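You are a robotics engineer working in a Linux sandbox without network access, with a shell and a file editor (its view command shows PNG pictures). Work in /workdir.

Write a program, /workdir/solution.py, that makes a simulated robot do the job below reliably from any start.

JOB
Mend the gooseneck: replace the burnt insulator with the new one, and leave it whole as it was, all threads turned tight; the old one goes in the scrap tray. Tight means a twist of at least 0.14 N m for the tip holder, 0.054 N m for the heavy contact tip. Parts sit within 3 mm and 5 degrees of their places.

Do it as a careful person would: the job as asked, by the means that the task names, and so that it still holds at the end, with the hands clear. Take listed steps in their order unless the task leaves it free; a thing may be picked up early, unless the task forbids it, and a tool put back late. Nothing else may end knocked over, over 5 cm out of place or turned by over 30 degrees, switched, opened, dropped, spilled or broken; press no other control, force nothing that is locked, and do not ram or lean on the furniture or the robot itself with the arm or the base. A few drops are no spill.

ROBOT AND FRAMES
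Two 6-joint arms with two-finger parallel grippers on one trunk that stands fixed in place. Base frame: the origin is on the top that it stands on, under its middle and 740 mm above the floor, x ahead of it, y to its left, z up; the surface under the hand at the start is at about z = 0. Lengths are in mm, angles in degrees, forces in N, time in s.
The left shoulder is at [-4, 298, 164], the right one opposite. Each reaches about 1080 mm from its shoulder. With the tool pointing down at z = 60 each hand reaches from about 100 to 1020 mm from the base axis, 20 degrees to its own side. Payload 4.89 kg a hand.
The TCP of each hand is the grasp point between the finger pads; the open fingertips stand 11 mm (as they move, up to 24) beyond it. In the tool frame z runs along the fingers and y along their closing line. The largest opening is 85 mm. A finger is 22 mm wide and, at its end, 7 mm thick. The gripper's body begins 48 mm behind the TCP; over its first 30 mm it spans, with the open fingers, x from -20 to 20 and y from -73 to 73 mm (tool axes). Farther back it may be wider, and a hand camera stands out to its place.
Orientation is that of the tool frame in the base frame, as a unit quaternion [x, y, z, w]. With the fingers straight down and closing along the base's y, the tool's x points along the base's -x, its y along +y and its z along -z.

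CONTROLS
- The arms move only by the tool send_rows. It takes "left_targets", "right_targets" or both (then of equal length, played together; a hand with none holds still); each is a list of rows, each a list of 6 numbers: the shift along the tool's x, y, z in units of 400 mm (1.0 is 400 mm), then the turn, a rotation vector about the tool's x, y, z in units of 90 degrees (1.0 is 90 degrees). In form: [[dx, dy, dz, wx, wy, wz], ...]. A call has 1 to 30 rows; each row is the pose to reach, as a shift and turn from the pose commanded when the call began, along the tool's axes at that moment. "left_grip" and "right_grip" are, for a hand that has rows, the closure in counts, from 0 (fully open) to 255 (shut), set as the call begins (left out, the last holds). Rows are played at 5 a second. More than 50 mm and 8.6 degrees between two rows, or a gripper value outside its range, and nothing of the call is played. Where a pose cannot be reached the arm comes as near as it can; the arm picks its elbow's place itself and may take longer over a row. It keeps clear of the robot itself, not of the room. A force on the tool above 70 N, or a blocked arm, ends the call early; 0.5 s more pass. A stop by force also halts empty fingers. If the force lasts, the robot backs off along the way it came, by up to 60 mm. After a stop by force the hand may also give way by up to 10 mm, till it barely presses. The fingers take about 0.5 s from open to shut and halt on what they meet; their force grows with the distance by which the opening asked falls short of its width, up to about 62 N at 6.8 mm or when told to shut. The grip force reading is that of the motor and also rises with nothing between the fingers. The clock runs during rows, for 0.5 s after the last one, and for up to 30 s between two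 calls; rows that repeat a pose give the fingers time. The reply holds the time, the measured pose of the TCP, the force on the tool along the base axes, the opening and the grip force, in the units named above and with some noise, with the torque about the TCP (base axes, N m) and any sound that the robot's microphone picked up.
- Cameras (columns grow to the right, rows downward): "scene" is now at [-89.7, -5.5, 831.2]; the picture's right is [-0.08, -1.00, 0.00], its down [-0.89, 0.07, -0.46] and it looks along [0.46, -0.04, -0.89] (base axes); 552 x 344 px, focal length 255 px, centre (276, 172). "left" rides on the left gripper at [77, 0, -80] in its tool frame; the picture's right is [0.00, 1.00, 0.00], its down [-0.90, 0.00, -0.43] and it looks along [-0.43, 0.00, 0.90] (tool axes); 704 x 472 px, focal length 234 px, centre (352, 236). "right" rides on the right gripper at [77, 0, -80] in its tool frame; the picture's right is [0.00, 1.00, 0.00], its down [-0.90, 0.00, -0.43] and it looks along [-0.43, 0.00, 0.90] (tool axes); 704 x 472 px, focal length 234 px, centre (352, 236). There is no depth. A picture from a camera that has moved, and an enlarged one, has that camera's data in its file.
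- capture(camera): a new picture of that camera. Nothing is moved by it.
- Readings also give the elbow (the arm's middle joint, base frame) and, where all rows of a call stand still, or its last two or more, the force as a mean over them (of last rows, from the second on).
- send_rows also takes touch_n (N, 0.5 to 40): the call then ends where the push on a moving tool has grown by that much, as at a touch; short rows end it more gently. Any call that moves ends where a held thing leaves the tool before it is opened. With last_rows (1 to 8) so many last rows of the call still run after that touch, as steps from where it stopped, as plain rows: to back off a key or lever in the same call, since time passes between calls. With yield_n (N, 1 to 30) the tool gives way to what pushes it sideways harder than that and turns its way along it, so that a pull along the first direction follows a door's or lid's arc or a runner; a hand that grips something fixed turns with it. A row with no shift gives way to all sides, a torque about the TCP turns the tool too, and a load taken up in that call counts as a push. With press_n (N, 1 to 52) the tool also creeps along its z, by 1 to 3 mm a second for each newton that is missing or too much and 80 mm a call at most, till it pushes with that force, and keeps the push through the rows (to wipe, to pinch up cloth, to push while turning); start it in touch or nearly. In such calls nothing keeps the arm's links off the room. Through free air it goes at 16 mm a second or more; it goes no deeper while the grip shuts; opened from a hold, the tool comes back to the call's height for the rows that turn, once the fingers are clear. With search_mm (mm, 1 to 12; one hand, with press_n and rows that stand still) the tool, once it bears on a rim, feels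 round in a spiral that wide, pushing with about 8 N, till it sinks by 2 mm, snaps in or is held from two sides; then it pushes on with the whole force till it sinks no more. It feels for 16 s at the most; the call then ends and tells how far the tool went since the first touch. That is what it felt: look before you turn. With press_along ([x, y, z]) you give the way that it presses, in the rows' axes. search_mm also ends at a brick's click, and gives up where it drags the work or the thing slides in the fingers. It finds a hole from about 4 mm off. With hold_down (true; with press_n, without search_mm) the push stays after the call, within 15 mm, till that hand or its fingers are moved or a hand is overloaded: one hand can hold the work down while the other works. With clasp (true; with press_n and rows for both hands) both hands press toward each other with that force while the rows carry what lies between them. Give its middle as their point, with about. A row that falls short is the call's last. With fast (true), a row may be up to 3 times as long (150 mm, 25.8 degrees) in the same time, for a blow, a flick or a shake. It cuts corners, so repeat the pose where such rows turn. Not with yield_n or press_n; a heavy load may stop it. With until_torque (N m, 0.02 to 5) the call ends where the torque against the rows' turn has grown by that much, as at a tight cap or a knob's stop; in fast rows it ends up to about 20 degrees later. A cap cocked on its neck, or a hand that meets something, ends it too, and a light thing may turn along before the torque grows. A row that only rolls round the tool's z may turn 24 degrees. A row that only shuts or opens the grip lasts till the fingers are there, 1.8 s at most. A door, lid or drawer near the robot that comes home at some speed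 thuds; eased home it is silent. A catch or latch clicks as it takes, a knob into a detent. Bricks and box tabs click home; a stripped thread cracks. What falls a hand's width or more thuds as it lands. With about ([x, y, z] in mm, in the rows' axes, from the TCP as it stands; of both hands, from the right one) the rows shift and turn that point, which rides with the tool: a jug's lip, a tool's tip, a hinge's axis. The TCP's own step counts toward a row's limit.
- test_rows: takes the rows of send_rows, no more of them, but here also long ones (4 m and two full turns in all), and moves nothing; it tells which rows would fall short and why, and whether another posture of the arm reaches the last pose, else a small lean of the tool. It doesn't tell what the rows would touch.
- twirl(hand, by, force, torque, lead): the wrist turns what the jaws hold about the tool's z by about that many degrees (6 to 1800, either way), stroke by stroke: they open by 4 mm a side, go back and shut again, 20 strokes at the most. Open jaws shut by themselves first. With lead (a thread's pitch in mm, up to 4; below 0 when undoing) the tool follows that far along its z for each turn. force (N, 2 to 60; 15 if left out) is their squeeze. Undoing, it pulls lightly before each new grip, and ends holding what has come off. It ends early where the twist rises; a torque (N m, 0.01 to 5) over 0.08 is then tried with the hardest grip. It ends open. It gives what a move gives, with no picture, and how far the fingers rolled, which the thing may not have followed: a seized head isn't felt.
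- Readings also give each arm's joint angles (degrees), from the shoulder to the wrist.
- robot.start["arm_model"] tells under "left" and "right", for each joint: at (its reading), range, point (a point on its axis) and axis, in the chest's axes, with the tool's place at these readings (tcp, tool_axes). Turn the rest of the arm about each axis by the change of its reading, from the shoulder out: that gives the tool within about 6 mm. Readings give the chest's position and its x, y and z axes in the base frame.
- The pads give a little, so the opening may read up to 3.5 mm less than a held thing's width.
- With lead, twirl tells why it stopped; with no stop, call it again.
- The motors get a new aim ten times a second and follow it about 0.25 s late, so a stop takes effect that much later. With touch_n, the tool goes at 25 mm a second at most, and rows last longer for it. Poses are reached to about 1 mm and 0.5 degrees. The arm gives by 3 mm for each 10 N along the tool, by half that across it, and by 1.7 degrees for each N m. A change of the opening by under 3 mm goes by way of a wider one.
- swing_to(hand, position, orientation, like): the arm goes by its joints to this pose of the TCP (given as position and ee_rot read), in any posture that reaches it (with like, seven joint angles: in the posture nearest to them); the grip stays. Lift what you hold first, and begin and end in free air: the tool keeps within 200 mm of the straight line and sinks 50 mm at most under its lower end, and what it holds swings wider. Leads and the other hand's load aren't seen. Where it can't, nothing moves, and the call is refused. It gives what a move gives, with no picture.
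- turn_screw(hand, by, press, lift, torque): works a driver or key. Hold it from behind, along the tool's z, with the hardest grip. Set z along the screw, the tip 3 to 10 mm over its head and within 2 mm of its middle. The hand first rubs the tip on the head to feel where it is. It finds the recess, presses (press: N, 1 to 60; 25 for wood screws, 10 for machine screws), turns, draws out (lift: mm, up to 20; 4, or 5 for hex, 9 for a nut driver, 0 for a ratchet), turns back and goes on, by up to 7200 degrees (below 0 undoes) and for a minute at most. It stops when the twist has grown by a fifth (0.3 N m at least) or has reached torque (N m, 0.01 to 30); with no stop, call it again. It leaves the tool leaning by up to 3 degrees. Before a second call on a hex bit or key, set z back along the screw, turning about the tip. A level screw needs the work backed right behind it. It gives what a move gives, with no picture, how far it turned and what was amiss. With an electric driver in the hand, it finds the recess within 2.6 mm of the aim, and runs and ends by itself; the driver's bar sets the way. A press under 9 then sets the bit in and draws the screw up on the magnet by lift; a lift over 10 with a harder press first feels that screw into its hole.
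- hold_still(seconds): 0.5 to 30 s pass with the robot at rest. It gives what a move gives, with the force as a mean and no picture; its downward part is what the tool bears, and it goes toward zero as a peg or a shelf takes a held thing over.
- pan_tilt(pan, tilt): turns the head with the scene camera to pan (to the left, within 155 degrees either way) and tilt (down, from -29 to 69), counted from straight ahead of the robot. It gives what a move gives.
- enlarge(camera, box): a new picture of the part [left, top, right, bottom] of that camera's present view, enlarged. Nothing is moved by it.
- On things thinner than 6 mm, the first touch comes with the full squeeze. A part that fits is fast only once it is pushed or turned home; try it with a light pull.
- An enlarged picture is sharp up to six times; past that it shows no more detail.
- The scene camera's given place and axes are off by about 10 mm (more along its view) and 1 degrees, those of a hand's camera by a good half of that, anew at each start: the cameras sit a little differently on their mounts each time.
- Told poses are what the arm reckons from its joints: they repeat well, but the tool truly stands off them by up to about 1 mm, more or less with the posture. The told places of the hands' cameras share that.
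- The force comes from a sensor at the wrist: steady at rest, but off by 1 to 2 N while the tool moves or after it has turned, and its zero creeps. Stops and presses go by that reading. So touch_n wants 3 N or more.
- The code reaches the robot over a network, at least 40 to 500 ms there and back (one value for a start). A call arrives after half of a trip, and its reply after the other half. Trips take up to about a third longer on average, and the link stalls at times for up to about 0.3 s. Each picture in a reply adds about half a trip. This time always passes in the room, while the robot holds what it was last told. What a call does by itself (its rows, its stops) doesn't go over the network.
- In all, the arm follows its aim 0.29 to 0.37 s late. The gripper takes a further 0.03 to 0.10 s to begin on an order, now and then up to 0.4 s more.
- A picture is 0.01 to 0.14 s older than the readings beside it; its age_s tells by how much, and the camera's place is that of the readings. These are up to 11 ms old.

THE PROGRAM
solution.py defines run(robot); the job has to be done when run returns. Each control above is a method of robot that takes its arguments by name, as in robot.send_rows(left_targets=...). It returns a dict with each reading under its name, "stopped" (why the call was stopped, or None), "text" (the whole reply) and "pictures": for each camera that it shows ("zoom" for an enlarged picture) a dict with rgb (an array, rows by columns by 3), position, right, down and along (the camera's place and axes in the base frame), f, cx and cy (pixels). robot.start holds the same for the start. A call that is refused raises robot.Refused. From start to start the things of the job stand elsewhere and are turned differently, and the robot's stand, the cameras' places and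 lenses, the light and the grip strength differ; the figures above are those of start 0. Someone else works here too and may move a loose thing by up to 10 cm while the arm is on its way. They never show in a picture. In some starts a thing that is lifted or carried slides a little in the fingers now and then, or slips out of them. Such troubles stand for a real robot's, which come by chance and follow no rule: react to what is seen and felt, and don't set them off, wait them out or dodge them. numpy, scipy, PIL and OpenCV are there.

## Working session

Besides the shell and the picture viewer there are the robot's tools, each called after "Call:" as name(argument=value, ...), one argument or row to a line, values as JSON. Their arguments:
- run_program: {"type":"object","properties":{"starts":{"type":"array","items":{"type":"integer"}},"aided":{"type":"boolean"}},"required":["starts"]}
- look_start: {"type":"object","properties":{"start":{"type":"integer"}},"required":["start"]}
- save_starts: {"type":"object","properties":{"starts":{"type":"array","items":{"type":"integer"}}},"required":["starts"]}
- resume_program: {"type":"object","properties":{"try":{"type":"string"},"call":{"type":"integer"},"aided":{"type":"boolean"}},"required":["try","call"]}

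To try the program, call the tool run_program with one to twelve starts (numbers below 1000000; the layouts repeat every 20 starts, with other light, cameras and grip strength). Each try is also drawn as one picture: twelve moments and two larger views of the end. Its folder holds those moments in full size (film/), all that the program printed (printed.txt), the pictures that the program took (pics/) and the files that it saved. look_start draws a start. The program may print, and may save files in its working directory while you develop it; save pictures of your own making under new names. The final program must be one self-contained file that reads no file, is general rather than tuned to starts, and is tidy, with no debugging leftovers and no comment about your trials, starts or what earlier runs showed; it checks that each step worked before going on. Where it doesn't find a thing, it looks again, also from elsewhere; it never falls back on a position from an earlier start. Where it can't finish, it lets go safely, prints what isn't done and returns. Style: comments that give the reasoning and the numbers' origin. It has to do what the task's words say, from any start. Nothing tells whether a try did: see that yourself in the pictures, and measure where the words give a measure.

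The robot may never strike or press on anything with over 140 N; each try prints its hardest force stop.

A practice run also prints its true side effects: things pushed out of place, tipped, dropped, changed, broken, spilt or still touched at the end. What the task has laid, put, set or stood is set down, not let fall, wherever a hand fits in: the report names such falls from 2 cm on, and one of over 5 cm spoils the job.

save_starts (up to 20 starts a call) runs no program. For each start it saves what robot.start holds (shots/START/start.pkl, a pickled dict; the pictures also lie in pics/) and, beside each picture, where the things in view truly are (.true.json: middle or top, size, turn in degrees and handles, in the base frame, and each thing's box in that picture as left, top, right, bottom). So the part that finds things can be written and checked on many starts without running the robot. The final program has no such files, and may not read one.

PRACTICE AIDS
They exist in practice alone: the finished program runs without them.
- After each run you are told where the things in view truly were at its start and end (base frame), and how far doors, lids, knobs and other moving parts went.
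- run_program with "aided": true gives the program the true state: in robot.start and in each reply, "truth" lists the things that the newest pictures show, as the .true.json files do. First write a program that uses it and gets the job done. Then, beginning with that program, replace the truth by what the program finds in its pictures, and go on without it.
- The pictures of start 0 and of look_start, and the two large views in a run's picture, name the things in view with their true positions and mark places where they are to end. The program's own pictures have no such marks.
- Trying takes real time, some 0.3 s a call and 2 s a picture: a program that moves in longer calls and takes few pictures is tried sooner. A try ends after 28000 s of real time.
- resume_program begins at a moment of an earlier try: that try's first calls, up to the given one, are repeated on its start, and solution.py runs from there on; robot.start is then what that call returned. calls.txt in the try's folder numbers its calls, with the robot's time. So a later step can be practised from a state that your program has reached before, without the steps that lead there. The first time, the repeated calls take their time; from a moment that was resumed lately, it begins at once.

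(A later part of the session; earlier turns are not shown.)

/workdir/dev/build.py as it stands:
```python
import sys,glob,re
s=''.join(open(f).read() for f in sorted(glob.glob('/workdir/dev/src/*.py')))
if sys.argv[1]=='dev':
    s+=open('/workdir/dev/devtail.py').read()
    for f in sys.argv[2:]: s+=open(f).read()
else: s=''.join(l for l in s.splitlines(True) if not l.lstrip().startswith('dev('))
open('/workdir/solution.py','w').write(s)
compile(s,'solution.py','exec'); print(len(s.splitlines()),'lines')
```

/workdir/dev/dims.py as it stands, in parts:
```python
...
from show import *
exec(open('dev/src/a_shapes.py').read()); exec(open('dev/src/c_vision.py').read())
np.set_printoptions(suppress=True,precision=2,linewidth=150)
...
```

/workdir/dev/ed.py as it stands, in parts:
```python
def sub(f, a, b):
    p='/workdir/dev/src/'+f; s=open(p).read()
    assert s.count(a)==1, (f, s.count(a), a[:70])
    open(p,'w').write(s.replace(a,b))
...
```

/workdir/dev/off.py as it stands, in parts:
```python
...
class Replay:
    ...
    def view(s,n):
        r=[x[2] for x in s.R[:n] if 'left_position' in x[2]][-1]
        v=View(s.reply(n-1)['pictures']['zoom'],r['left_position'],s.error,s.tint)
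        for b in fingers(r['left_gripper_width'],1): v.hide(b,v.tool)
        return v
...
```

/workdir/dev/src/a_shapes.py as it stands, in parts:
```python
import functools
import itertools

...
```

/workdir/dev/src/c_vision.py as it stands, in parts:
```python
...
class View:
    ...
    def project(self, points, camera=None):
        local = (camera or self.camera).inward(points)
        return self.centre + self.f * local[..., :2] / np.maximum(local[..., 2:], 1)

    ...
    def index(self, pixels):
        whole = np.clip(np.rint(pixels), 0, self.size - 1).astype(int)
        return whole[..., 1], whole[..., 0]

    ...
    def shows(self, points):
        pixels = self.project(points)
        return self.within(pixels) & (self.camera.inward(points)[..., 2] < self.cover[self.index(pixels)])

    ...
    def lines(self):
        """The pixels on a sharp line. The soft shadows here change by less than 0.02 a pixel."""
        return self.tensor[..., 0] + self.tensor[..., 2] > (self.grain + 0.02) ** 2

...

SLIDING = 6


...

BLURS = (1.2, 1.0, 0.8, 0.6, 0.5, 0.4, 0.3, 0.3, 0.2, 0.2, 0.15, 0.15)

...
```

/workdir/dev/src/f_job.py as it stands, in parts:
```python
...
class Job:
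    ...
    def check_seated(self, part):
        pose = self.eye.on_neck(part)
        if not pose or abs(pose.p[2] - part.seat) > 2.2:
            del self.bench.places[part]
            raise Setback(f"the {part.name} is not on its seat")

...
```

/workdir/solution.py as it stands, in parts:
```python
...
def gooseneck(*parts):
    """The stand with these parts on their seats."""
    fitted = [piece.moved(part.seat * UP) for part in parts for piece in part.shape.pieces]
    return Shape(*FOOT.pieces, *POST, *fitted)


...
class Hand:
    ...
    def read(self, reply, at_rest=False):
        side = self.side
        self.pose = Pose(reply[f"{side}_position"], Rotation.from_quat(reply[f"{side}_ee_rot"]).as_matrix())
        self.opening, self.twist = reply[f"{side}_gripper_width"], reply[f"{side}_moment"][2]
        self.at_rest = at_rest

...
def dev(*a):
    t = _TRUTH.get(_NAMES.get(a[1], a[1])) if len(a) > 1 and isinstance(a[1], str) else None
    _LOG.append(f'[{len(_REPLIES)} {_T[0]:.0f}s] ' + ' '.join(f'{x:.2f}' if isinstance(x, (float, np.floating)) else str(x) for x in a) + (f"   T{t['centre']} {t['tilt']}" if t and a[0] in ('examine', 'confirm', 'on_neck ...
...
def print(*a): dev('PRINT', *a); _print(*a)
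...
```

```bash
cd /workdir && cat dev/src/e_bench.py
```

```text
# ---------------------------------------------------------------- what stands where

class Relief:
    """The heights of some pieces on a 1 mm grid. A hand that is clear of them can come and go straight upward."""

    REACH = 600

    def __init__(self, centre, pieces):
        self.corner = centre[:2] - self.REACH
        self.heights = np.zeros((2 * self.REACH,) * 2, np.float32)
        corners = [pose.outward(piece.loops.reshape(-1, 3)) for piece, pose in pieces]
        for points in sorted(corners, key=lambda p: p[:, 2].max()):
            hull = cv2.convexHull(np.rint(points[:, :2] - self.corner).astype(np.int32))
            cv2.fillConvexPoly(self.heights, hull, points[:, 2].max())
        self.widened = {}

    def at(self, points, margin=0):
        """The highest within margin mm of each point or, for a margin below zero, the lowest."""
        if margin not in self.widened:
            disc = cv2.getStructuringElement(cv2.MORPH_ELLIPSE, (2 * abs(margin) + 1,) * 2)
            self.widened[margin] = (cv2.dilate if margin > 0 else cv2.erode)(self.heights, disc)
        cells = np.clip(np.rint(points[..., :2] - self.corner), 0, 2 * self.REACH - 1).astype(int)
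        return self.widened[margin][cells[..., 1], cells[..., 0]]

    def room(self, points):
        """By how many mm, up to 10, the points could be off sideways and still be clear."""
        return next((margin for margin in (10, 6, 4, 3, 2, 1) if (points[..., 2] > self.at(points, margin)).all()), 0)


class Bench:
    """The poses of the stand, the tray, the board and of each part that is not in the hand or lost."""

    def __init__(self):
        self.neck = self.tray = self.board = None
        self.places = {}

    def furniture(self):
        things = (gooseneck(), self.neck), (TRAY, self.tray), (BOARD, self.board)
        return [(shape, pose) for shape, pose in things if pose]

    def others(self, part):
        return [(other.shape, pose) for other, pose in self.places.items() if other is not part]

    def on_axis(self, pose):
        return np.linalg.norm((pose.p - self.neck.p)[:2]) < 6 and pose.p[2] > 80

    def floor(self, point):
        """The point under this one on which a part would rest: on the plate, tray, board or bench."""
        point = np.array([point[0], point[1], 0.0])
        slabs = [(shape.pieces[0], pose) for shape, pose in self.furniture()]
        return point + UP * max([slab.high[2] for slab, pose in slabs if slab.distance(pose.inward(point + UP)) < 0],
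                                default=0.0)

    def relief(self, part):
        """All that a hand has to keep clear of when it handles this part."""
        things = self.furniture() + self.others(part)
        pieces = [(piece, pose) for shape, pose in things for piece in shape.pieces]
        relief = Relief(self.neck.p, pieces + [(CLAMP_SCREW, self.neck)])
        # The leaflet, 265 mm high and leaning back by 193 mm, stands somewhere behind the work.
        # The hand keeps out of where it would be if it stood as near as it can.
        foot = max([self.neck.p[0] + 125] + [pose.p[0] + 20 for pose in self.places.values()])
        behind = relief.corner[0] + np.arange(2 * relief.REACH) - foot
        np.maximum(relief.heights, np.clip(behind * 265 / 193, 0, 265), out=relief.heights, casting="unsafe")
        return relief

    def free_spots(self, part, relief):
        """Level spots for a part, the best first: on the board, and a hand's width from the other parts."""
        grid = np.stack(np.meshgrid(np.arange(-130, 111, 10), np.arange(-300, 201, 10), [0]), -1).reshape(-1, 3)
        spots = self.neck.p + grid
        spots[:, 2] = relief.at(spots, 28)
        # A lying part leaves the hand no choice of direction, so it gets 50 mm more.
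        apart = np.min([np.linalg.norm((spots - pose.outward(shape.middle))[:, :2], axis=1) - 50 * (pose.tilt > 40)
                        for shape, pose in self.others(part) + [(FOOT, self.neck)]], axis=0)
        from_neck = np.linalg.norm(grid, axis=1)
        on_board = abs(spots[:, 2] - BOARD.height) < 1
        usable = (spots[:, 2] == relief.at(spots, -28)) & (on_board | (spots[:, 2] == 0))
        usable &= (apart > 55) & (from_neck > 95)
        merit = np.minimum(apart, 70) + 10 * on_board - 0.02 * from_neck + 0.02 * grid[:, 0]
        chosen = []
        for spot in spots[usable][np.argsort(-merit[usable])]:
            if all(np.linalg.norm(spot - other) > 25 for other in chosen):
                chosen.append(spot)
        return chosen

    def spots(self, part, relief):
        """Where to put a part. The burnt insulator goes in the tray, and waits on the bench only if that is full."""
        inside = self.tray.outward([(x, y, TRAY.pieces[0].high[2]) for x in (0, -30, 30) for y in (0, -20, 20)])
        first = [spot for spot in inside if part is BURNT and relief.at(spot, int(part.shape.radius)) < spot[2] + 1]
        return first + self.free_spots(part, relief)

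    def in_tray(self, pose):
        x, y, z = self.tray.inward(pose.outward(BURNT.shape.middle))
        return abs(x) < 50 and abs(y) < 40 and z < 25


# ---------------------------------------------------------------- finding things

# A part that is where it is thought to be matches by 0.6 to 0.95; other things reach about 0.4.
SURE = 0.5


def attitudes(part, leaning=False):
    """The ways in which a part can rest: on its foot, its head, its side or, tipped a little, on an edge."""
    ways = [turn(spin * UP) for spin in ((0, 15, 30, 45) if part.six_sided else (0,))]
    if not part.reversible:
        ways.append(FLIP)
    ways += [turn(yaw * UP) @ turn([part.lying, 0, 0]) for yaw in range(0, 180 if part.reversible else 360, 12)]
    if leaning:
        ways += [turn(yaw * UP) @ turn([tilt, 0, 0]) for tilt, step in ((13, 45), (35, 30), (65, 20), (120, 20))
                 for yaw in range(0, 360, step)]
    return ways


def slabs(view, shape, colour):
    """The poses, each with its match and the best first, of patches that have a flat thing's colour and size."""
    slab = shape.pieces[0]
    size = (slab.high - slab.low)[:2]
    mask = (view.colour_map(colour) > 0.6).astype(np.uint8)
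    for operation, width in ((cv2.MORPH_OPEN, 5), (cv2.MORPH_CLOSE, 7)):
        mask = cv2.morphologyEx(mask, operation, np.ones((width, width), np.uint8))
    found = []
    for contour in cv2.findContours(mask, cv2.RETR_EXTERNAL, cv2.CHAIN_APPROX_SIMPLE)[0]:
        middle, sides, yaw = cv2.minAreaRect(view.on_level(contour, shape.middle[2] / 2)[:, :2].astype(np.float32))
        if (abs(np.sort(sides) / np.sort(size) - 1) < 0.4).all():
            yaw = wrapped(yaw + 90 * ((sides[0] > sides[1]) != (size[0] > size[1])), 0, 180)
            found.append(fit([view], shape, Pose([*middle, 0], turn(yaw * UP)), (20, 20, 0, 0, 0, 10),
                             blurs=(30, 4, 3, 3, 2, 2, 1, 1, 0.5)))
    return sorted(found, key=lambda item: -item[0])


def sightings(view, part, bench):
    """Rough poses, with their match, at which a wide view may show the part."""
    known = np.zeros(view.cover.shape, np.uint8)
    for shape, pose in bench.furniture() + bench.others(part):
        known[view.index(Outline(view, shape, pose).pixels)] = 1
    known = cv2.dilate(known, np.ones((9, 9), np.uint8))
    colour = np.max([view.colour_map(piece.colour) for piece in part.shape.pieces], axis=0)
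    colour = cv2.dilate(cv2.erode(colour, np.ones((3, 3), np.uint8)), np.ones((9, 9), np.uint8))
    scale = view.scale(view.on_level(view.size / 2, 0)[0])
    lines = view.lines() & (known == 0)
    # Farther back the leaflet is in the way of a close look.
    lines[np.nonzero(lines)] = view.on_level(np.argwhere(lines)[:, ::-1], 0)[:, 0] < bench.neck.p[0] + 225
    # Where lines that nothing accounts for crowd round the part's colour, all its attitudes are tried.
    interest = cv2.GaussianBlur(lines * colour, (0, 0), 9 * scale)
    found = []
    while len(found) < 8 and interest.max() > 0.02:
        peak = np.array(cv2.minMaxLoc(interest)[3])
        cv2.circle(interest, peak.tolist(), int(24 * scale), 0, -1)
        trials = []
        for R in attitudes(part):
            middle = part.shape.resting(R, bench.floor(view.on_level(peak, 20)[0])).outward(part.shape.middle)
            pose = part.shape.resting(R, bench.floor(view.on_level(peak, middle[2])[0]))
            score, shift = Outline(view, part.shape, pose).slide(0.8 * part.shape.radius)
            trials.append((score, part.shape.resting(R, bench.floor(view.on_level(peak + shift, middle[2])[0]))))
        found.append(best_of(fit([view], part.shape, pose, (5, 5, 0, 5, 5, 10), blurs=(1.5, 1, 1, 0.5, 0.5))
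                             for _, pose in sorted(trials, key=lambda item: -item[0])[:3]))
    return found


def best_of(scored):
    return max(scored, key=lambda item: item[0], default=(0.0, None))


def pose_in(views, part, middle, bench):
    """The match and pose of a part whose middle is about there, from views of several sides."""
    def refined(rough):
        return fit(views, part.shape, rough, (20, 20, 20, 15, 15, 15), blurs=(14, 2, 2, 1.5, 1.5) + BLURS)

    trials = []
    for R in attitudes(part, leaning=True):
        pose = part.shape.resting(R, bench.floor(middle))
        trials.append((sum(Outline(view, part.shape, pose).slide(14)[0] for view in views), pose))
    score, pose = best_of(refined(pose) for _, pose in sorted(trials, key=lambda item: -item[0])[:4])
    # End for end, a part matches almost as well.
    score, pose = best_of([(score, pose), refined(part.reversed(pose))])
    if part.reversible and pose.tilt > 90:
        pose = part.reversed(pose)
    floor = bench.floor(pose.p)
    if pose.tilt < 3 and abs(pose.p[2] - floor[2]) < 2:
        # It stands flat, which fixes its height and tilt better than the pictures do.
        upright = Pose(floor, tilted(pose.R, 0))
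        return fit(views, part.shape, upright, (2, 2, 0, 0, 0, 5))
    return score, pose


class Eye:
    """The working hand's camera, and all that is found with it."""

    # The TCP's height for wide views, and for close ones: there the fingertips are 13 mm over the nozzle.
    FAR_Z, NEAR_Z = 340, 215

    def __init__(self, hand, bench):
        self.hand, self.bench = hand, bench
        self.whole = hand.robot.start["pictures"][hand.side]
        self.error, self.bench_tint = Pose(), None

    def look(self, point, radius, subject=None):
        """A view that reaches radius mm above and below the point, with what hides the subject marked in it."""
        hand, whole = self.hand, self.whole
        hand.rest()
        x, y, depth = (hand.pose @ CAMERA_MOUNT @ self.error).inward(point)
        size = np.array(whole["rgb"].shape[1::-1])
        half = size * np.clip(whole["f"] * radius / depth / size[1], 1 / 12, 0.45)
        centre = np.clip(np.array([whole["cx"], whole["cy"]]) + whole["f"] / depth * np.array([x, y]), half, size - half)
        reply = hand.robot.enlarge(camera=hand.side, box=np.r_[centre - half, centre + half].astype(int).tolist())
        view = View(reply["pictures"]["zoom"], hand.pose.p, self.error, self.bench_tint)
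        for box in fingers(hand.opening, grown=1.0):
            view.hide(box, view.tool)
        if subject:
            for piece in (BLOCK, *POST):
                view.hide(piece, self.bench.neck)
            for shape, pose in self.bench.others(subject):
                for piece in shape.pieces:
                    view.hide(piece, pose)
        return view

    def over(self, point, z, wrist=50):
        return Pose(point, pointing_down(self.hand.mid_yaw(Pose(point, FLIP)) + wrist)).at_height(z)

    def hover(self, point, z, wrist=50):
        self.hand.travel(self.over(point, z, wrist), z)

    def circle(self, point):
        """Stop over the point with the camera on three sides of it in turn."""
        self.hover(point, self.NEAR_Z, 130)
        for roll in (0, -115, -115):
            self.hand.roll(roll)
            yield

    def find_neck(self):
        """Look down on the bench, from its middle outward, for the stand's blue plate."""
        for x, y in ((300, -100), (300, 200), (300, -350), (500, -100), (500, 250), (200, -100)):
            spot = np.array([x, y, 0.0])
            if not self.hand.reaches(self.over(spot, self.FAR_Z)):
                continue
            self.hover(spot, self.FAR_Z)
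            self.bench_tint = None
            first = self.look(spot, 190)
            self.bench_tint = first.bench
            for _, plate in slabs(first, FOOT, "blue")[:2]:
                # Its picture on the leaflet is not on the bench, so that it seems to move with the camera.
                self.hover(spot + [0, 120, 0], self.FAR_Z)
                second = self.look(plate.p, 110)
                if any(np.linalg.norm(again.p - plate.p) < 15 for _, again in slabs(second, FOOT, "blue")):
                    if self.calibrate(plate, [first, second]):
                        return
        raise Stuck("the gooseneck was not found")

    def calibrate(self, plate, wide):
        """Find the neck's axis and the camera's true place together. Seen from three sides, the plate far below
        and the nozzle's mouth close by fix both to about 0.2 mm."""
        close = []
        for _ in self.circle(plate.p):
            wide.append(self.look(plate.p + 30 * UP, 95))
            close.append(self.look(plate.p + 160 * UP, 38))

        def arrange(numbers, pairs):
            error, neck = Pose(numbers[:3], turn(numbers[3:6])), plate @ Pose([*numbers[6:8], 0], turn(numbers[8] * UP))
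            return [(view, view.told @ error, shape, neck.shifted(height * UP)) for view, shape, height in pairs]

        feet, mouths = [(view, FOOT, 0) for view in wide], [(view, NOZZLE.shape, NOZZLE.seat) for view in close]
        everything = [(view, gooseneck(RING, NOZZLE), 0) for view in wide + close]
        numbers = np.zeros(9)
        for pairs, blurs in ((feet, (30, 3, 3, 2, 2, 1.5, 1, 1)), (feet + mouths, (12,)), (everything, (1.5,) + BLURS)):
            # The camera is off by some 5 mm, more along its view, and half a degree.
            numbers += solve(lambda more: arrange(numbers + more, pairs), (4, 4, 9, 0.5, 0.5, 0.5, 8, 8, 2), blurs)
        matches = []
        for view, view.camera, shape, neck in arrange(numbers, mouths + everything[:len(wide)]):
            matches.append(Outline(view, shape, neck).match())
        dev('cal', numbers, neck.p, np.array(matches))
        if min(matches) < 0.7 * SURE:
            return False
        self.error, self.bench.neck = Pose(numbers[:3], turn(numbers[3:6])), neck
        return True

    def find_flat(self, shape, colour, near):
        """The pose of the tray or the board, or None. The hand moves only if it is not to be seen from here."""
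        for shift in (None, (0, 0, 0), (0, 150, 0), (0, -150, 0), (150, 0, 0)):
            spot = near + (shift or 0)
            if shift and self.hand.reaches(self.over(spot, self.FAR_Z)):
                self.hover(spot, self.FAR_Z)
            score, pose = best_of(slabs(self.look(spot, 220), shape, colour))
            dev('flat', colour, score, pose and pose.p)
            if score > SURE:
                return pose
        return None

    def find_tray(self):
        self.bench.tray = self.find_flat(TRAY, "red", (self.bench.tray or self.bench.neck).p)
        if not self.bench.tray:
            raise Stuck("the scrap tray was not found")

    def find_board(self):
        self.bench.board = self.find_flat(BOARD, "dark", (self.bench.board or self.bench.neck).p)

    def confirm(self, part, pose):
        """The part's exact pose if it is within a few mm of this one and at its height, else None."""
        view = self.look(pose.outward(part.shape.middle), part.shape.radius + 10, part)
        if view.shows(Outline(view, part.shape, pose).points).mean() < 0.5:
            # Behind the neck it can be neither measured nor missed; the fingers will tell.
            return pose
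        spins = (0, -20, 20) if part.six_sided and pose.tilt < 20 else (0,)
        score, found = best_of(fit([view], part.shape, pose @ Pose(R=turn(spin * UP)), (3, 3, 0, 0, 0, 10), blurs=blurs)
                               for spin in spins for blurs in (BLURS[3:], (SLIDING,) + BLURS))
        dev('confirm', part.name, score, found.p - pose.p)
        return found if score > SURE else None

    def on_neck(self, part):
        """The part's pose if it sits on the neck, at whatever height, else None. Views from opposite sides tell
        its height from its play."""
        neck = self.bench.neck
        highest = HOLDER.top if part in (DIFFUSER, NOZZLE) else STUD_TOP
        views = []
        for wrist in (-60, 100):
            self.hover(neck.p, max(TRAVEL_Z, highest + part.shape.height + 35), wrist)
            views.append(self.look(neck.p + UP * (highest + part.top) / 2, 60, part))
        trials = [neck @ Pose(z * UP, turn(spin * UP)) for z in np.arange(part.seat, highest + 1)
                  for spin in ((0, 15, 30, 45) if part.six_sided else (0,))]
        trials.sort(key=lambda pose: -sum(Outline(view, part.shape, pose).slide(0)[0] for view in views))
        score, pose = best_of(fit(views, part.shape, pose, (1, 1, 3, 2, 2, 10)) for pose in trials[:4])
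        dev('on_neck', part.name, score, pose.p - neck.p - part.seat * UP, pose.tilt)
        return pose if score > SURE else None

    def examine(self, part, middle):
        views = [self.look(middle, part.shape.radius + 25, part) for _ in self.circle(middle)]
        score, pose = pose_in([view for view in views if view.shows(middle)] or views, part, middle, self.bench)
        dev('examine', part.name, score, pose.outward(part.shape.middle), pose.tilt)
        return pose if score > SURE and -3 < pose.outward(part.shape.points)[:, 2].min() < 45 else None

    def search(self, part):
        """Look for a loose part round the neck, from two sides, and then farther and farther away."""
        dismissed = []
        for x, y, wrist in ((0, 0, 50), (0, -60, -130), (0, -250, 50), (0, 250, 50), (-120, -60, -40), (160, 0, 50),
                            (0, -420, -130), (160, -350, 50), (160, 300, 50), (0, 60, 140)):
            spot = self.bench.neck.p + [x, y, 0]
            if not self.hand.reaches(self.over(spot, self.FAR_Z, wrist)):
                continue
            self.hover(spot, self.FAR_Z, wrist)
            leads = [lead for side in (-110, 110) for lead in
                     sightings(self.look(spot + side * self.hand.pose.R[:, 1], 160, part), part, self.bench)]
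            for score, pose in sorted(leads, key=lambda item: -item[0])[:3]:
                middle = pose.outward(part.shape.middle)
                dev('lead', part.name, score, middle, pose.tilt)
                if score > SURE and sum(np.linalg.norm(middle - other) < 15 for other in dismissed) < 2:
                    if self.hand.reaches(self.over(middle, self.NEAR_Z)):
                        found = self.examine(part, middle)
                        if found:
                            return found
                    dismissed.append(middle)
        raise Stuck(f"the {part.name} was not found")

    def in_hand(self, part, grip):
        """The held part's pose in the tool's frame, or None. The pads let it slide and swivel only in their own
        plane. A close view serves for small slides; a wider one follows if it has gone farther."""
        middle = Pose(grip.outward(part.shape.middle))
        for reach in (12, part.shape.height):
            view = self.look(self.hand.pose.outward(middle.p + reach / 2 * UP), part.shape.radius + reach / 2 + 3)
            tool = view.tool
            score, pose = fit([view], part.shape, tool @ grip, (0.3, 0.2, 0.3, 0, 0.3, 0), tool.R, BLURS[4:])
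            trials = [tool @ middle @ Pose([x, 0, z], turn([0, swivel, 0])) @ middle.inverse() @ grip
                      for x in (-4, 0, 4) for z in np.arange(-3, reach + 1, 3) for swivel in range(-30, 31, 10)]
            trials.sort(key=lambda trial: -Outline(view, part.shape, trial).slide(1)[0])
            slid = best_of(fit([view], part.shape, trial, (2, 0.2, 3, 0, 8, 0), tool.R) for trial in trials[:4])
            dev('in_hand', part.name, score, slid[0], *[np.r_[(tool.inverse() @ p).p - grip.p, angle_between(p.axis, -tool.axis)] for p in (pose, slid[1])])
            if slid[0] > 1.15 * score:
                score, pose = slid
            if score > SURE:
                return tool.inverse() @ pose
        return None
```

```bash
cd /workdir && sed -n 1,330p dev/src/f_job.py
```

```text
# ---------------------------------------------------------------- the job

# Twice what the job calls tight, which leaves room for the torque sensor's 0.02 N m.
HOLDER_TORQUE, TIP_TORQUE = 0.28, 0.12
# The holder's thread advances 1.4 mm a turn. Strokes are whole sixths, so that the pads meet flats again.
PITCH, STROKE = 1.4, 240
# How far over their seats the holder meets its thread and the nozzle its spring, with 1.5 mm to spare.
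THREAD_HEIGHT, SPRING_HEIGHT = 6.5, 14.5
# The spring lets the nozzle by at 15 N; at 25 N it would slide in the fingers.
SNAP_N = 21


class Grasp:
    """A way to take a part. grip is the part's pose in the tool's frame, with the fingertips ending at the
    pinched point of it; the jaws close from opening to width."""

    def __init__(self, pose, R, spin, pinched, width, opening):
        self.grip = Pose(fingertip(width) * UP - R @ pinched, R @ turn(-spin * UP))
        self.tool, self.width, self.opening = pose @ self.grip.inverse(), width, opening

    @classmethod
    def along(cls, part, pose, spin, bite, spare=16, aside=0, slant=0):
        """slant is the angle between the fingers and the part's axis."""
        return cls(pose, turn([0, 180 - slant, 0]), spin, [aside, 0, bite], part.width, part.width + spare)

    @classmethod
    def across(cls, part, pose, spin, slant, depth):
        """The fingertips end depth mm past the axis."""
        return cls(pose, turn([0, 180 - slant, 0]), pose.upper_side + spin, [-np.sign(slant) * depth, 0, part.waist],
                   part.waist_width, part.girth + 8)

    @classmethod
    def by_ends(cls, part, pose, spin, side, aside, depth):
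        length = part.shape.height
        return cls(pose, turn(side * 90 * UP) @ turn([0, 90, 0]), pose.upper_side + spin, [-depth, aside, length / 2],
                   length, length + 10)


class Job:
    def __init__(self, robot):
        self.robot = robot
        # The parts board lies too close to the right arm's base for that arm, so the left one does the work.
        self.hand, self.idle_hand = Hand(robot, "left"), Hand(robot, "right")
        self.bench = Bench()
        self.eye = Eye(self.hand, self.bench)
        self.held = self.grip = None

    # -------- planning

    def ranked(self, grasps, relief, wrist):
        """The (grasp, penalty) pairs that leave the hand room, the best grasp first."""
        scored = []
        for grasp, penalty in grasps:
            tool = grasp.tool
            if tool.tilt > 118 and abs(tool.R[2, 1]) < 0.45 and self.hand.within_range(tool):
                room = relief.room(self.hand.points(tool, grasp.opening, grasp.width))
                if room:
                    scored.append((penalty + 10 / room + abs(self.hand.wrist(tool) - wrist) / 400, grasp))
        return [grasp for _, grasp in sorted(scored, key=lambda item: item[0])]

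    def grasp_on_neck(self, part, pose, bite, wrist):
        """Nothing else is as high as the neck, so here the wrist's range alone decides."""
        return min((Grasp.along(part, pose, spin, bite) for spin in part.spins),
                   key=lambda grasp: abs(self.hand.wrist(grasp.tool) - wrist))

    def grasp_from_above(self, part, pose):
        """The best grasp along the part's axis, or None. In a tight place a shallower or narrower one may fit
        or, failing that, one that is a little askew."""
        if self.bench.on_axis(pose):
            return self.grasp_on_neck(part, pose, part.bite, -STROKE / 2 if part is HOLDER else 50)

        def grasps(asides, slants):
            for spin, less, spare, aside, slant in itertools.product(part.spins, (0, 4, 8, 12), (16, 8), asides, slants):
                if part.bite + less < part.shape.height - 4:
                    yield (Grasp.along(part, pose, spin, part.bite + less, spare, aside, slant),
                           less / 6 + 4 / spare + abs(aside) / 5 + abs(slant) / 12)

        relief = self.bench.relief(part)
        return next((grasp for skews in (((0,), (0,)), ((0, -5, 5), (0, -12, 12)))
                     for grasp in self.ranked(grasps(*skews), relief, 50)[:60] if self.hand.reaches(grasp.tool)), None)

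    def grasp_from_side(self, part, pose, tilt):
        """The best grasp from the side that also lets the part be set down with that tilt, or None.
        One that has rolled against something can only be taken by its ends."""
        def clears_floor(grasp):
            rested = part.shape.resting(tilted(FLIP @ grasp.grip.R, tilt), self.bench.neck.p)
            return self.hand.points(rested @ grasp.grip.inverse(), grasp.width)[:, 2].min() > -0.5

        relief = self.bench.relief(part)
        leans = {slant: max(abs(slant - pose.tilt), abs(slant - tilt)) for slant in range(30, 160, 5)}
        grasps = [(Grasp.across(part, pose, spin, side * slant, depth), lean / 30 - depth / 3)
                  for spin in range(0, 360, 20) for side in (1, -1) for depth in (6, 4, 2, 0, -2)
                  for slant, lean in leans.items() if lean <= 65]
        if tilt:
            grasps += [(Grasp.by_ends(part, pose, spin, side, aside, depth), 1 + (abs(aside) - depth) / 3)
                       for spin in (0, -20, 20, -40, 40) for side in (1, -1)
                       for aside in (0, -4, 4, -8, 8) for depth in (6, 3, 0, -3)]
        spots = self.bench.spots(part, relief)
        best = itertools.islice(filter(clears_floor, self.ranked(grasps, relief, 0)), 80)
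        return next((grasp for grasp in best if self.hand.reaches(grasp.tool)
                     and self.placement(part, grasp.grip, grasp.width, tilt, spots, relief)), None)

    def placement(self, part, grip, width, tilt, spots, relief):
        """The tool's pose that sets the part down with that tilt on the first spot with room for it, or None."""
        hand = self.hand

        def fits(tool):
            points = hand.points(tool, round(width) + 14, round(width))
            return hand.within_range(tool) and (points[:, 2] > relief.at(points, 10) - 1).all()

        def roomy(spot):
            for yaw in (0, -90, 90, 180, -45, 45, -135, 135):
                pose = part.shape.resting(tilted(pointing_down(yaw) @ grip.R, tilt), spot)
                tools = [pose @ grip.inverse()]
                if tilt:
                    # A part is laid down only to be stood up later, so there has to be room for that grasp too.
                    tools.append(Grasp.across(part, pose, 0, 60, 0).tool)
                if all(map(fits, tools)):
                    yield tools

        options = itertools.islice((tools for spot in spots for tools in roomy(spot)), 80)
        return next((tools[0] for tools in options if all(map(hand.reaches, tools))), None)

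    def pushes(self, part, pose):
        """The penalty and the tool's first and last pose for each way in which shut fingers can push the part 45 mm."""
        hand, neck, relief = self.hand, self.bench.neck, self.bench.relief(part)
        points, middle = pose.outward(part.shape.points), pose.outward(part.shape.middle)
        outward = unit((middle - neck.p) * [1, 1, 0])
        # It may roll on, so it is best sent toward this arm's side.
        best_way = outward + unit(hand.shoulder - middle)
        for heading in range(0, 360, 15):
            way = turn(heading * UP)[:, 0]
            path = np.arange(0, 46, 9)[:, None, None] * way
            # A part gets over the screws' heads, 5 mm high, but not up the plate's edge.
            if (points[:, 2] + 6 < relief.at(points + path[1:], -3)).any():
                continue
            behind = middle - way * (((middle - points) @ way).max() + 14)
            for yaw, lean, higher in itertools.product(range(0, 360, 45), (0, 15, 30), (0, 5)):
                R = turn(lean * np.cross(UP, outward)) @ pointing_down(heading + yaw)
                start = Pose(behind + higher * UP - fingertip(0) * R[:, 2], R)
                room = hand.within_range(start) and relief.room(hand.points(start, 0) + path)
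                if room:
                    penalty = 10 / room + lean / 30 + higher / 5 + yaw % 90 / 45 - way @ best_way
                    yield penalty, start, start.shifted(45 * way)

    # -------- taking and setting down

    def locate(self, part):
        """The part's last known pose or, if it has gone astray, the one that a search gives."""
        bench, eye = self.bench, self.eye
        if part not in bench.places:
            self.hand.jaws(85)
            pose = eye.on_neck(part)
            if not pose:
                eye.hover(bench.neck.p, eye.FAR_Z)
                eye.find_tray()
                eye.find_board()
                pose = eye.search(part)
            bench.places[part] = pose
        return bench.places[part]

    def sight(self, part):
        """Check that the part is still in its place: someone may have moved it."""
        pose = self.eye.confirm(part, self.bench.places.pop(part))
        if not pose:
            raise Setback(f"the {part.name} is not where it was")
        self.bench.places[part] = pose
        return pose

    def close_on(self, part, grasp):
        hand = self.hand
        planned = self.bench.places[part] = grasp.tool @ grasp.grip

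        def aimed():
            pose = self.sight(part)
            if part.six_sided or 40 < pose.tilt < 150:
                return pose @ grasp.grip.inverse()
            return grasp.tool.shifted(pose.outward(part.shape.middle) - planned.outward(part.shape.middle))

        top = planned.outward(part.shape.points)[:, 2].max()
        hand.travel(grasp.tool, max(TRAVEL_Z, top + 45))
        hand.jaws(grasp.opening)
        # The pads pass the part in their own plane; looking and feeling begin with the fingertips 20 mm over it.
        tool = grasp.tool
        way = unit(UP - tool.R[:, 1] * tool.R[2, 1])
        hand.move(tool.shifted(way * (top + 45 - tool.p[2])))
        if hand.approach(aimed(), (12, 5), way):
            del self.bench.places[part]
            raise Setback(f"the fingers met something on the way to the {part.name}")
        tool = aimed()
        hand.move(tool.shifted(hand.aim.p - hand.pose.p), STEADY)
        hand.jaws(0)
        pose = self.bench.places.pop(part)
        dev('closed', part.name, hand.opening, hand.pose.p - tool.p, hand.wrist(tool), grasp.grip.axis, 180 - tool.tilt, grasp.opening, grasp.grip.p)
        if not grasp.width - 3.5 < hand.opening < grasp.opening - 5:
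            raise Setback(f"the fingers missed the {part.name}")
        # Closing centres the part between the pads and lays it flat against them.
        x, _, z = hand.pose.inward(pose.p)
        self.grip = Pose([x, grasp.grip.p[1], z], grasp.grip.R)

    def take(self, part, grasp):
        hand = self.hand
        on_neck = self.bench.on_axis(self.bench.places[part])
        self.close_on(part, grasp)
        if on_neck and part is HOLDER:
            self.unscrew()
        self.held = part
        # Slowly while the nozzle's spring lets go, and evenly until the bore is off the neck.
        hand.move(hand.aim.shifted(15 * UP), 3)
        if on_neck:
            hand.move(hand.aim.shifted(55 * UP), 10)
        hand.rise()
        self.check_grip()

    def check_grip(self):
        if self.hand.opening < min(self.held.waist_width, TIP_WIDTH) - 3.5:
            raise Setback(f"the {self.held.name} has slipped out of the fingers")

    def inspect(self):
        """See how the part sits in the fingers now. False if that cannot be made out."""
        self.check_grip()
        grip = self.eye.in_hand(self.held, self.grip)
        self.grip = grip or self.grip
        return grip is not None

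    def release(self, pose):
        hand, part = self.hand, self.held
        hand.jaws(hand.opening + 12)
        self.held, self.bench.places[part] = None, pose
        hand.move(hand.aim.shifted(20 * UP), 10)
        hand.rise()

    def looks_empty(self, spot):
        """Even the smallest part shows as 150 square mm of lines; the board's little hole shows as 60."""
        view = self.eye.look(spot, 90, self.held)
        for piece in self.held.shape.pieces:
            view.hide(piece, view.tool @ self.grip)
        grid = np.stack(np.meshgrid(np.arange(-24, 25), np.arange(-24, 25), [0]), -1).reshape(-1, 3)
        points = spot + grid[np.linalg.norm(grid, axis=1) < 24]
        count = (view.lines()[view.index(view.project(points))] & view.shows(points)).sum()
        dev('empty', spot, count)
        return count < 90

    def lower(self, tool, tilt, spot):
        """Lower the held part on the spot and let go once it bears. False if it does not come down as it should."""
        hand, part = self.hand, self.held
        if tool.tilt < 179:
            hand.travel(tool)
        # From this height not even a part that has slid to the fingertips would touch.
        hand.move(tool.shifted(max(part.shape.height - part.bite + 5, 30) * UP), 25)
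        seen = self.inspect()
        pose = part.shape.resting(tilted(tool.R @ self.grip.R, tilt), spot)
        tool = pose @ self.grip.inverse()
        hand.approach(tool, (5,))
        # Feeling goes on 16 mm deeper, in case the board has been taken away.
        touched = hand.move(tool.shifted(-16 * UP), CREEP, touch_n=3)
        self.check_grip()
        dev('set', part.name, hand.pose.p - tool.p, tool.tilt)
        if not touched or (seen and hand.pose.p[2] > tool.p[2] + 8):
            return False
        self.release(pose.shifted((hand.pose.p - tool.p) * [1, 1, 0]))
        return True

    def set_down(self):
        """Put the held part on the best spot that proves free, on its foot if the grasp allows it."""
        hand, part = self.hand, self.held
        if part is BURNT:
            self.eye.hover(self.bench.tray.p, TRAVEL_Z)
            self.eye.find_tray()
        relief = self.bench.relief(part)
        spots = self.bench.spots(part, relief)
        for tilt in (0, part.lying):
            while tool := self.placement(part, self.grip, hand.opening, tilt, spots, relief):
                spot = self.bench.floor((tool @ self.grip).outward(part.shape.middle))
                hand.travel(Pose(spot, pointing_down(hand.angles(tool)[1])))
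                self.check_grip()
                if self.looks_empty(spot) and self.lower(tool, tilt, spot):
                    return
                spots = [other for other in spots if np.linalg.norm(other - spot) > 45]
        raise Setback(f"there is no room to set the {part.name} down")

    def nudge(self, part):
        """Push a part that no grasp fits into the open."""
        hand = self.hand
        pushes = sorted(self.pushes(part, self.bench.places.pop(part)), key=lambda item: item[0])
        start, end = next((push for _, *push in pushes[:40] if all(map(hand.reaches, push))), (None, None))
        if not start:
            raise Setback(f"there is no room to take the {part.name}")
        hand.travel(start)
        hand.jaws(0)
        hand.move(start.shifted(part.shape.height * UP))
        dev('nudge', part.name, start.p, end.p, start.tilt)
        if not hand.approach(start, (0,)):
            hand.move(end, CREEP, touch_n=TOUCH_N)
        hand.rise()

    def fetch(self, part):
        """Take the part along its axis. One that lies is first stood up: taken with the hand slanted one way
        and set down with it slanted the other way. One on its head, or in a corner, is laid in the open first."""
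        for _ in range(4):
            pose = self.locate(part)
            grasp = self.grasp_from_above(part, pose) if pose.tilt < 40 else None
            if grasp:
                return self.take(part, grasp)
            poses = (pose, part.reversed(pose)) if part.reversible else (pose,)
            grasp = next(filter(None, (self.grasp_from_side(part, one, tilt)
                                       for tilt in (0, part.lying) for one in poses)), None)
            if grasp:
                self.take(part, grasp)
                self.set_down()
            else:
                self.nudge(part)
        raise Setback(f"the {part.name} would not stand up")

    # -------- threads

    def regrip(self, wrist):
        """Turn the wrist back to about that angle, with the pads open past the hexagon's 20.6 mm corners."""
        hand = self.hand
        sixths = round((wrist - hand.wrist(hand.aim)) / 60)
        if sixths:
            hand.jaws(27)
            hand.roll(60 * sixths)
            hand.jaws(0)
        if abs(hand.opening - HOLDER.width) > 3.5:
            raise Setback("the fingers have lost the tip holder")

    def unscrew(self):
        hand = self.hand
        for _ in range(10):
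```

```bash
cd /workdir && sed -n '331,$p' dev/src/f_job.py
```

```text
            # While the thread holds, the arm gives instead of the holder coming along: 2.5 mm make 8 N.
            start, height = hand.aim, hand.pose.p[2]
            hand.move(start.shifted(2.5 * UP))
            dev('pull', hand.pose.p[2] - height, hand.pose.p - hand.aim.p)
            if hand.pose.p[2] - height > 1.5 and hand.aim.p[2] - hand.pose.p[2] < 1.5:
                return
            hand.move(start)
            self.regrip(-STROKE / 2)
            hand.roll(STROKE, PITCH)
        raise Setback("the tip holder does not come off")

    def tighten(self, torque, step):
        """Shut the open jaws and turn on by small steps, 24 degrees at most; True once the twist is there.
        The sensor's zero shifts by up to 0.0015 N m for each degree of the wrist, so it is taken right here."""
        hand = self.hand
        idle = hand.twist
        hand.jaws(0)
        for _ in range(int(24 / step)):
            hand.roll(-step)
            dev('tighten', hand.twist - idle, hand.wrist(hand.pose), hand.opening)
            if hand.twist - idle > torque:
                return True
        return False

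    def screw_in(self):
        """Run the holder down its three turns of thread, the last third of a turn slowly, and tighten it."""
        hand = self.hand
        self.held = None
        for _ in range(4):
            binds = hand.roll(-STROKE, PITCH, 15, until_torque=0.6)
            dev('stroke', binds, (hand.pose @ self.grip).p[2] - HOLDER.seat, hand.pose.p - hand.aim.p, hand.twist)
            self.regrip(STROKE / 2)
            if binds:
                break
        for _ in range(40):
            # Running down takes 0.04 N m; on the seat the twist grows by 0.03 N m a degree.
            if hand.roll(-30, PITCH, 4, until_torque=0.15):
                dev('seated', (hand.pose @ self.grip).p[2] - HOLDER.seat, hand.twist, hand.wrist(hand.aim))
                hand.jaws(27)
                if self.tighten(HOLDER_TORQUE, 2):
                    self.held = HOLDER
                    return
            if hand.wrist(hand.aim) < -110:
                self.regrip(STROKE / 2)
        raise Setback("the tip holder's thread has not caught")

    # -------- the steps

    def survey(self):
        # Folded up over its base, the right arm has its shoulder turned back and its hand above the left arm.
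        self.idle_hand.move(Pose(self.idle_hand.shoulder + [70, 190, 536], pointing_down(30)))
        self.eye.find_neck()
        for part in (BURNT, RING, HOLDER, DIFFUSER, NOZZLE):
            self.bench.places[part] = self.bench.neck.shifted(part.seat * UP)
        self.eye.hover(self.bench.neck.p, self.eye.FAR_Z)
        self.eye.find_tray()
        self.eye.find_board()
        self.bench.places[NEW] = self.eye.search(NEW)

    def take_off(self, part):
        if not self.held and self.bench.on_axis(self.locate(part)):
            self.fetch(part)
        if self.held:
            self.set_down()

    def slide_on(self, part):
        """Lower the held part over the neck until it rests on its seat or, the holder, on its thread."""
        hand, neck = self.hand, self.bench.neck
        entry = HOLDER.top if part in (DIFFUSER, NOZZLE) else STUD_TOP
        down = self.eye.over(neck.p, entry, STROKE / 2 if part is HOLDER else 50).R

        def carrying(z):
            return Pose(neck.p + z * UP, tilted(down @ self.grip.R, 0)) @ self.grip.inverse()

        def over_seat():
            return (hand.pose @ self.grip).p[2] - part.seat

        hand.travel(carrying(entry))
        hand.move(carrying(entry + 25), 25)
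        seen = self.inspect()
        # The holder is turned about the tool's axis, so it has to be on it.
        most_off, most_slant = (1.0, 2) if part is HOLDER else (8, 15)
        if not seen or abs(self.grip.p[0]) > most_off or 180 - self.grip.tilt > most_slant:
            raise Setback(f"the {part.name} has shifted in the fingers")
        hand.approach(carrying(entry), (14, 7, 2))
        dev('entry', part.name, (hand.pose @ self.grip).p - neck.p - entry * UP, hand.aim.p - hand.pose.p)
        centred = hand.aim
        seated = centred.p[2] - over_seat()
        # The bores have 0.3 to 1 mm of play. Where a rim catches, the part is lifted and tried a little aside.
        asides = [np.zeros(3)] + [turn(angle * UP) @ [radius, 0, 0] for radius in (0.8, 1.6)
                                  for angle in (0, 180, 90, 270, 45, 225, 135, 315)]
        for aside in asides:
            if aside.any():
                hand.move(centred.shifted(aside).at_height(hand.aim.p[2] + 3), CREEP)
            # The aim lies past the seat, since the arm gives by 3 mm for each 10 N.
            hand.move(hand.aim.at_height(seated - 4), CREEP, touch_n=TOUCH_N)
            dev('peck', part.name, over_seat(), (hand.pose @ self.grip).p - neck.p)
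            if part is NOZZLE and over_seat() < SPRING_HEIGHT:
                hand.move(hand.aim.at_height(seated - 9), CREEP, touch_n=SNAP_N)
                dev('snap', over_seat())
            self.check_grip()
            if over_seat() < (THREAD_HEIGHT if part is HOLDER else 2.0):
                return
        raise Setback(f"the {part.name} does not go on")

    def put_on(self, part):
        hand, neck = self.hand, self.bench.neck
        if self.held:
            self.set_down()
        self.fetch(part)
        self.slide_on(part)
        if part is HOLDER:
            self.screw_in()
        self.release(Pose(neck.p + part.seat * UP, tilted(hand.pose.R @ self.grip.R, 0)))
        self.check_seated(part)

    def check_seated(self, part):
        pose = self.eye.on_neck(part)
        if not pose or abs(pose.p[2] - part.seat) > 2.2:
            del self.bench.places[part]
            raise Setback(f"the {part.name} is not on its seat")

    def tighten_tip(self):
        """The tip has stayed in its holder, but it is proved tight all the same."""
        hand, neck = self.hand, self.bench.neck
        self.eye.hover(neck.p, TRAVEL_Z)
        self.locate(HOLDER)
        pose = Pose(neck.p + HOLDER.seat * UP, self.sight(HOLDER).R)
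        tool = self.grasp_on_neck(HOLDER, pose, TIP_BITE, STROKE / 2).tool
        hand.travel(tool)
        hand.jaws(24)
        hand.move(tool.shifted(30 * UP))
        if hand.approach(tool, (10, 4, 0)):
            raise Setback("the fingers met something on the way to the contact tip")
        # The tip is stiff on its seat, 0.2 N m a degree, hence the small steps.
        if not self.tighten(TIP_TORQUE, 0.6) or abs(hand.opening - TIP_WIDTH) > 3:
            raise Setback("the contact tip is not tight yet")
        hand.jaws(24)
        hand.rise()

    def scrap(self):
        """See that the burnt insulator is in the tray, and take it there if it is not."""
        bench, eye = self.bench, self.eye
        if not self.held and not bench.in_tray(self.locate(BURNT)):
            self.fetch(BURNT)
        if self.held:
            self.set_down()
        eye.hover(bench.places[BURNT].p, TRAVEL_Z)
        pose = self.sight(BURNT)
        eye.find_tray()
        if not bench.in_tray(pose):
            raise Setback("the burnt insulator is not in the scrap tray")
        eye.hover(bench.neck.p, eye.FAR_Z)

    # -------- setbacks

    def back_off(self):
        """Get the hand up and clear, keeping hold of a part that is still in it."""
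        hand = self.hand
        hand.rest()
        if self.held and hand.opening < TIP_WIDTH - 3.5:
            self.held = None
        if not self.held:
            hand.jaws(max(hand.opening + 8, 27))
        if hand.aim.p[2] < TRAVEL_Z - 20:
            hand.move(hand.aim.shifted(20 * UP), STEADY)
        hand.rise()

    def persist(self, step, *parts):
        for attempt in range(8):
            try:
                if attempt:
                    self.back_off()
                return step(*parts)
            except (Setback, self.robot.Refused) as setback:
                print(f"Setback: {setback}")
        raise Stuck("one step went wrong again and again")

    def let_go(self):
        """Leave nothing in the hand and the hand clear."""
        self.back_off()
        if self.held:
            self.set_down()


def run(robot):
    job = Job(robot)
    steps = [("find the gooseneck, the tray and the new insulator", job.survey)]
    steps += [(f"take off the {part.name}", job.take_off, part) for part in (NOZZLE, DIFFUSER, HOLDER, RING, BURNT)]
    steps += [(f"put on the {part.name}", job.put_on, part) for part in (NEW, RING, HOLDER)]
    steps += [("tighten the contact tip", job.tighten_tip)]
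    steps += [(f"put on the {part.name}", job.put_on, part) for part in (DIFFUSER, NOZZLE)]
    steps += [("see that the burnt insulator is in the scrap tray", job.scrap)]
    for done, (_, *step) in enumerate(steps):
        dev('STEP', _)
        try:
            job.persist(*step)
        except Stuck as reason:
            print(f"Stopped: {reason}. Not done: " + "; ".join(name for name, *_ in steps[done:]))
            try:
                job.persist(job.let_go)
            except Stuck:
                print("The hand could not be cleared.")
            return
    print("The gooseneck is mended and the burnt insulator is in the scrap tray.")
```

```bash
cd /workdir && cp -r dev/src dev/src_before_tidy && cat > /tmp/tidy.py <<'EOF'
exec(open('/workdir/dev/ed.py').read())
print(open('/workdir/dev/ed.py').read())
EOF
python /tmp/tidy.py; python dev/build.py final; awk 'length>120{print FILENAME": "FNR": "length": "$0}' solution.py
cat > /tmp/lint.py <<'EOF'
import ast,re,collections
src=open('/workdir/solution.py').read()
t=ast.parse(src)
# unused locals / args
for f in ast.walk(t):
    if isinstance(f,ast.FunctionDef):
        st={n.id for n in ast.walk(f) if isinstance(n,ast.Name) and isinstance(n.ctx,ast.Store)}|{a.arg for a in f.args.args}
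        ld={n.id for n in ast.walk(f) if isinstance(n,ast.Name) and isinstance(n.ctx,ast.Load)}
        u=st-ld-{'_','self','cls'}
        if u: print('unused',f.name,u)
names=collections.Counter(re.findall(r'[A-Za-z_]\w*',re.sub(r'(?s)""".*?"""|#[^\n]*','',src)))
for n in ast.walk(t):
    if isinstance(n,(ast.FunctionDef,ast.ClassDef)) and names[n.name]<2: print('never used',n.name)
    if isinstance(n,ast.Name) and isinstance(n.ctx,ast.Store) and names[n.id]<2: print('never used',n.id)
loads={n.attr for n in ast.walk(t) if isinstance(n,ast.Attribute) and isinstance(n.ctx,ast.Load)}
for n in ast.walk(t):
    if isinstance(n,ast.Attribute) and isinstance(n.ctx,ast.Store) and n.attr not in loads: print('attr never read',n.attr)
EOF
python /tmp/lint.py
```

```text
def sub(f, a, b):
    p='/workdir/dev/src/'+f; s=open(p).read()
    assert s.count(a)==1, (f, s.count(a), a[:70])
    open(p,'w').write(s.replace(a,b))
def between(f,a,b,new):
    p='/workdir/dev/src/'+f; s=open(p).read(); i=s.index(a); k=s.index(b,i); open(p,'w').write(s[:i]+new+s[k:])

1577 lines
solution.py: 894: 121:         centre = np.clip(np.array([whole["cx"], whole["cy"]]) + whole["f"] / depth * np.array([x, y]), half, size - half)
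solution.py: 1127: 121:             for spin, less, spare, aside, slant in itertools.product(part.spins, (0, 4, 8, 12), (16, 8), asides, slants):
never used __matmul__
```

```bash
cd /workdir && cat > /tmp/tidy.py <<'EOF'
exec(open('/workdir/dev/ed.py').read())
sub('a_shapes.py','import functools\n','''"""Replace the burnt insulator of a welding gooseneck.

From the stand upward the neck carries the insulator, a seat ring, the tip holder with its contact tip, a gas
diffuser and the nozzle. Holder and tip are threaded, the nozzle snaps over a spring, and the rest is slid on.
One hand takes the parts off from the top, stands them aside, puts the burnt insulator in the scrap tray and
builds the neck up again round the new one.

Things are found by fitting the outlines of their shapes to the lines in the hand camera's pictures. Each step is
checked by sight or by feel, and is tried again from a fresh look if it has not worked.
Lengths are in mm, angles in degrees, forces in N and torques in N m.
"""

import functools
''')
sub('e_bench.py','''        centre = np.clip(np.array([whole["cx"], whole["cy"]]) + whole["f"] / depth * np.array([x, y]), half, size - half)
''','''        centre = np.clip(whole["f"] / depth * np.array([x, y]) + [whole["cx"], whole["cy"]], half, size - half)
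''')
sub('e_bench.py','''        half = size * np.clip(''','''        # Enlarging shows more detail up to six times, that is down to a twelfth of the picture either way.
        half = size * np.clip(''')
sub('f_job.py','''            for spin, less, spare, aside, slant in itertools.product(part.spins, (0, 4, 8, 12), (16, 8), asides, slants):
''','''            choices = itertools.product(part.spins, (0, 4, 8, 12), (16, 8), asides, slants)
            for spin, less, spare, aside, slant in choices:
''')
sub('f_job.py','''        count = (view.lines()[view.index(view.project(points))] & view.shows(points)).sum()
        dev('empty', spot, count)
        return count < 90
''','''        return (view.lines()[view.index(view.project(points))] & view.shows(points)).sum() < 90
''')
sub('c_vision.py','''SLIDING = 6
''','''# From this catching distance on, the nearest line is often the wrong one, so the outline is slid as a whole.
SLIDING = 6
''')
sub('c_vision.py','''BLURS = (1.2,''','''# Catching distances from the arm's 1 mm of error down to about a pixel of a close view.
BLURS = (1.2,''')
sub('f_job.py','''            if tool.tilt > 118 and''','''            # The tool leans by 62 degrees at most and its closing line by 27, so that the pads can come from above.
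            if tool.tilt > 118 and''')
sub('f_job.py','''        if not grasp.width - 3.5 < hand.opening''','''        # The pads give by up to 3.5 mm.
        if not grasp.width - 3.5 < hand.opening''')
sub('f_job.py','''    def check_seated(self, part):
''','''    def check_seated(self, part):
        """The job allows 3 mm; 0.8 mm of that are left for the error of the pictures."""
''')
sub('e_bench.py','''        """Look down on the bench, from its middle outward, for the stand's blue plate."""
''','''        """Look down on the bench, from its middle outward, for the stand's blue plate. The views overlap."""
''')
EOF
python /tmp/tidy.py; python dev/build.py final; awk 'length>120{print FILENAME": "FNR": "length": "$0}' solution.py; python /tmp/lint.py; grep -n -i -E "dev\(|open\(|pickle|trial[s]? (show|run)|start [0-9]|earlier run|truth" solution.py; python -c "import solution; print('ok')"; cp solution.py dev/final_v1.py
```

```text
1595 lines
never used __matmul__
ok
```

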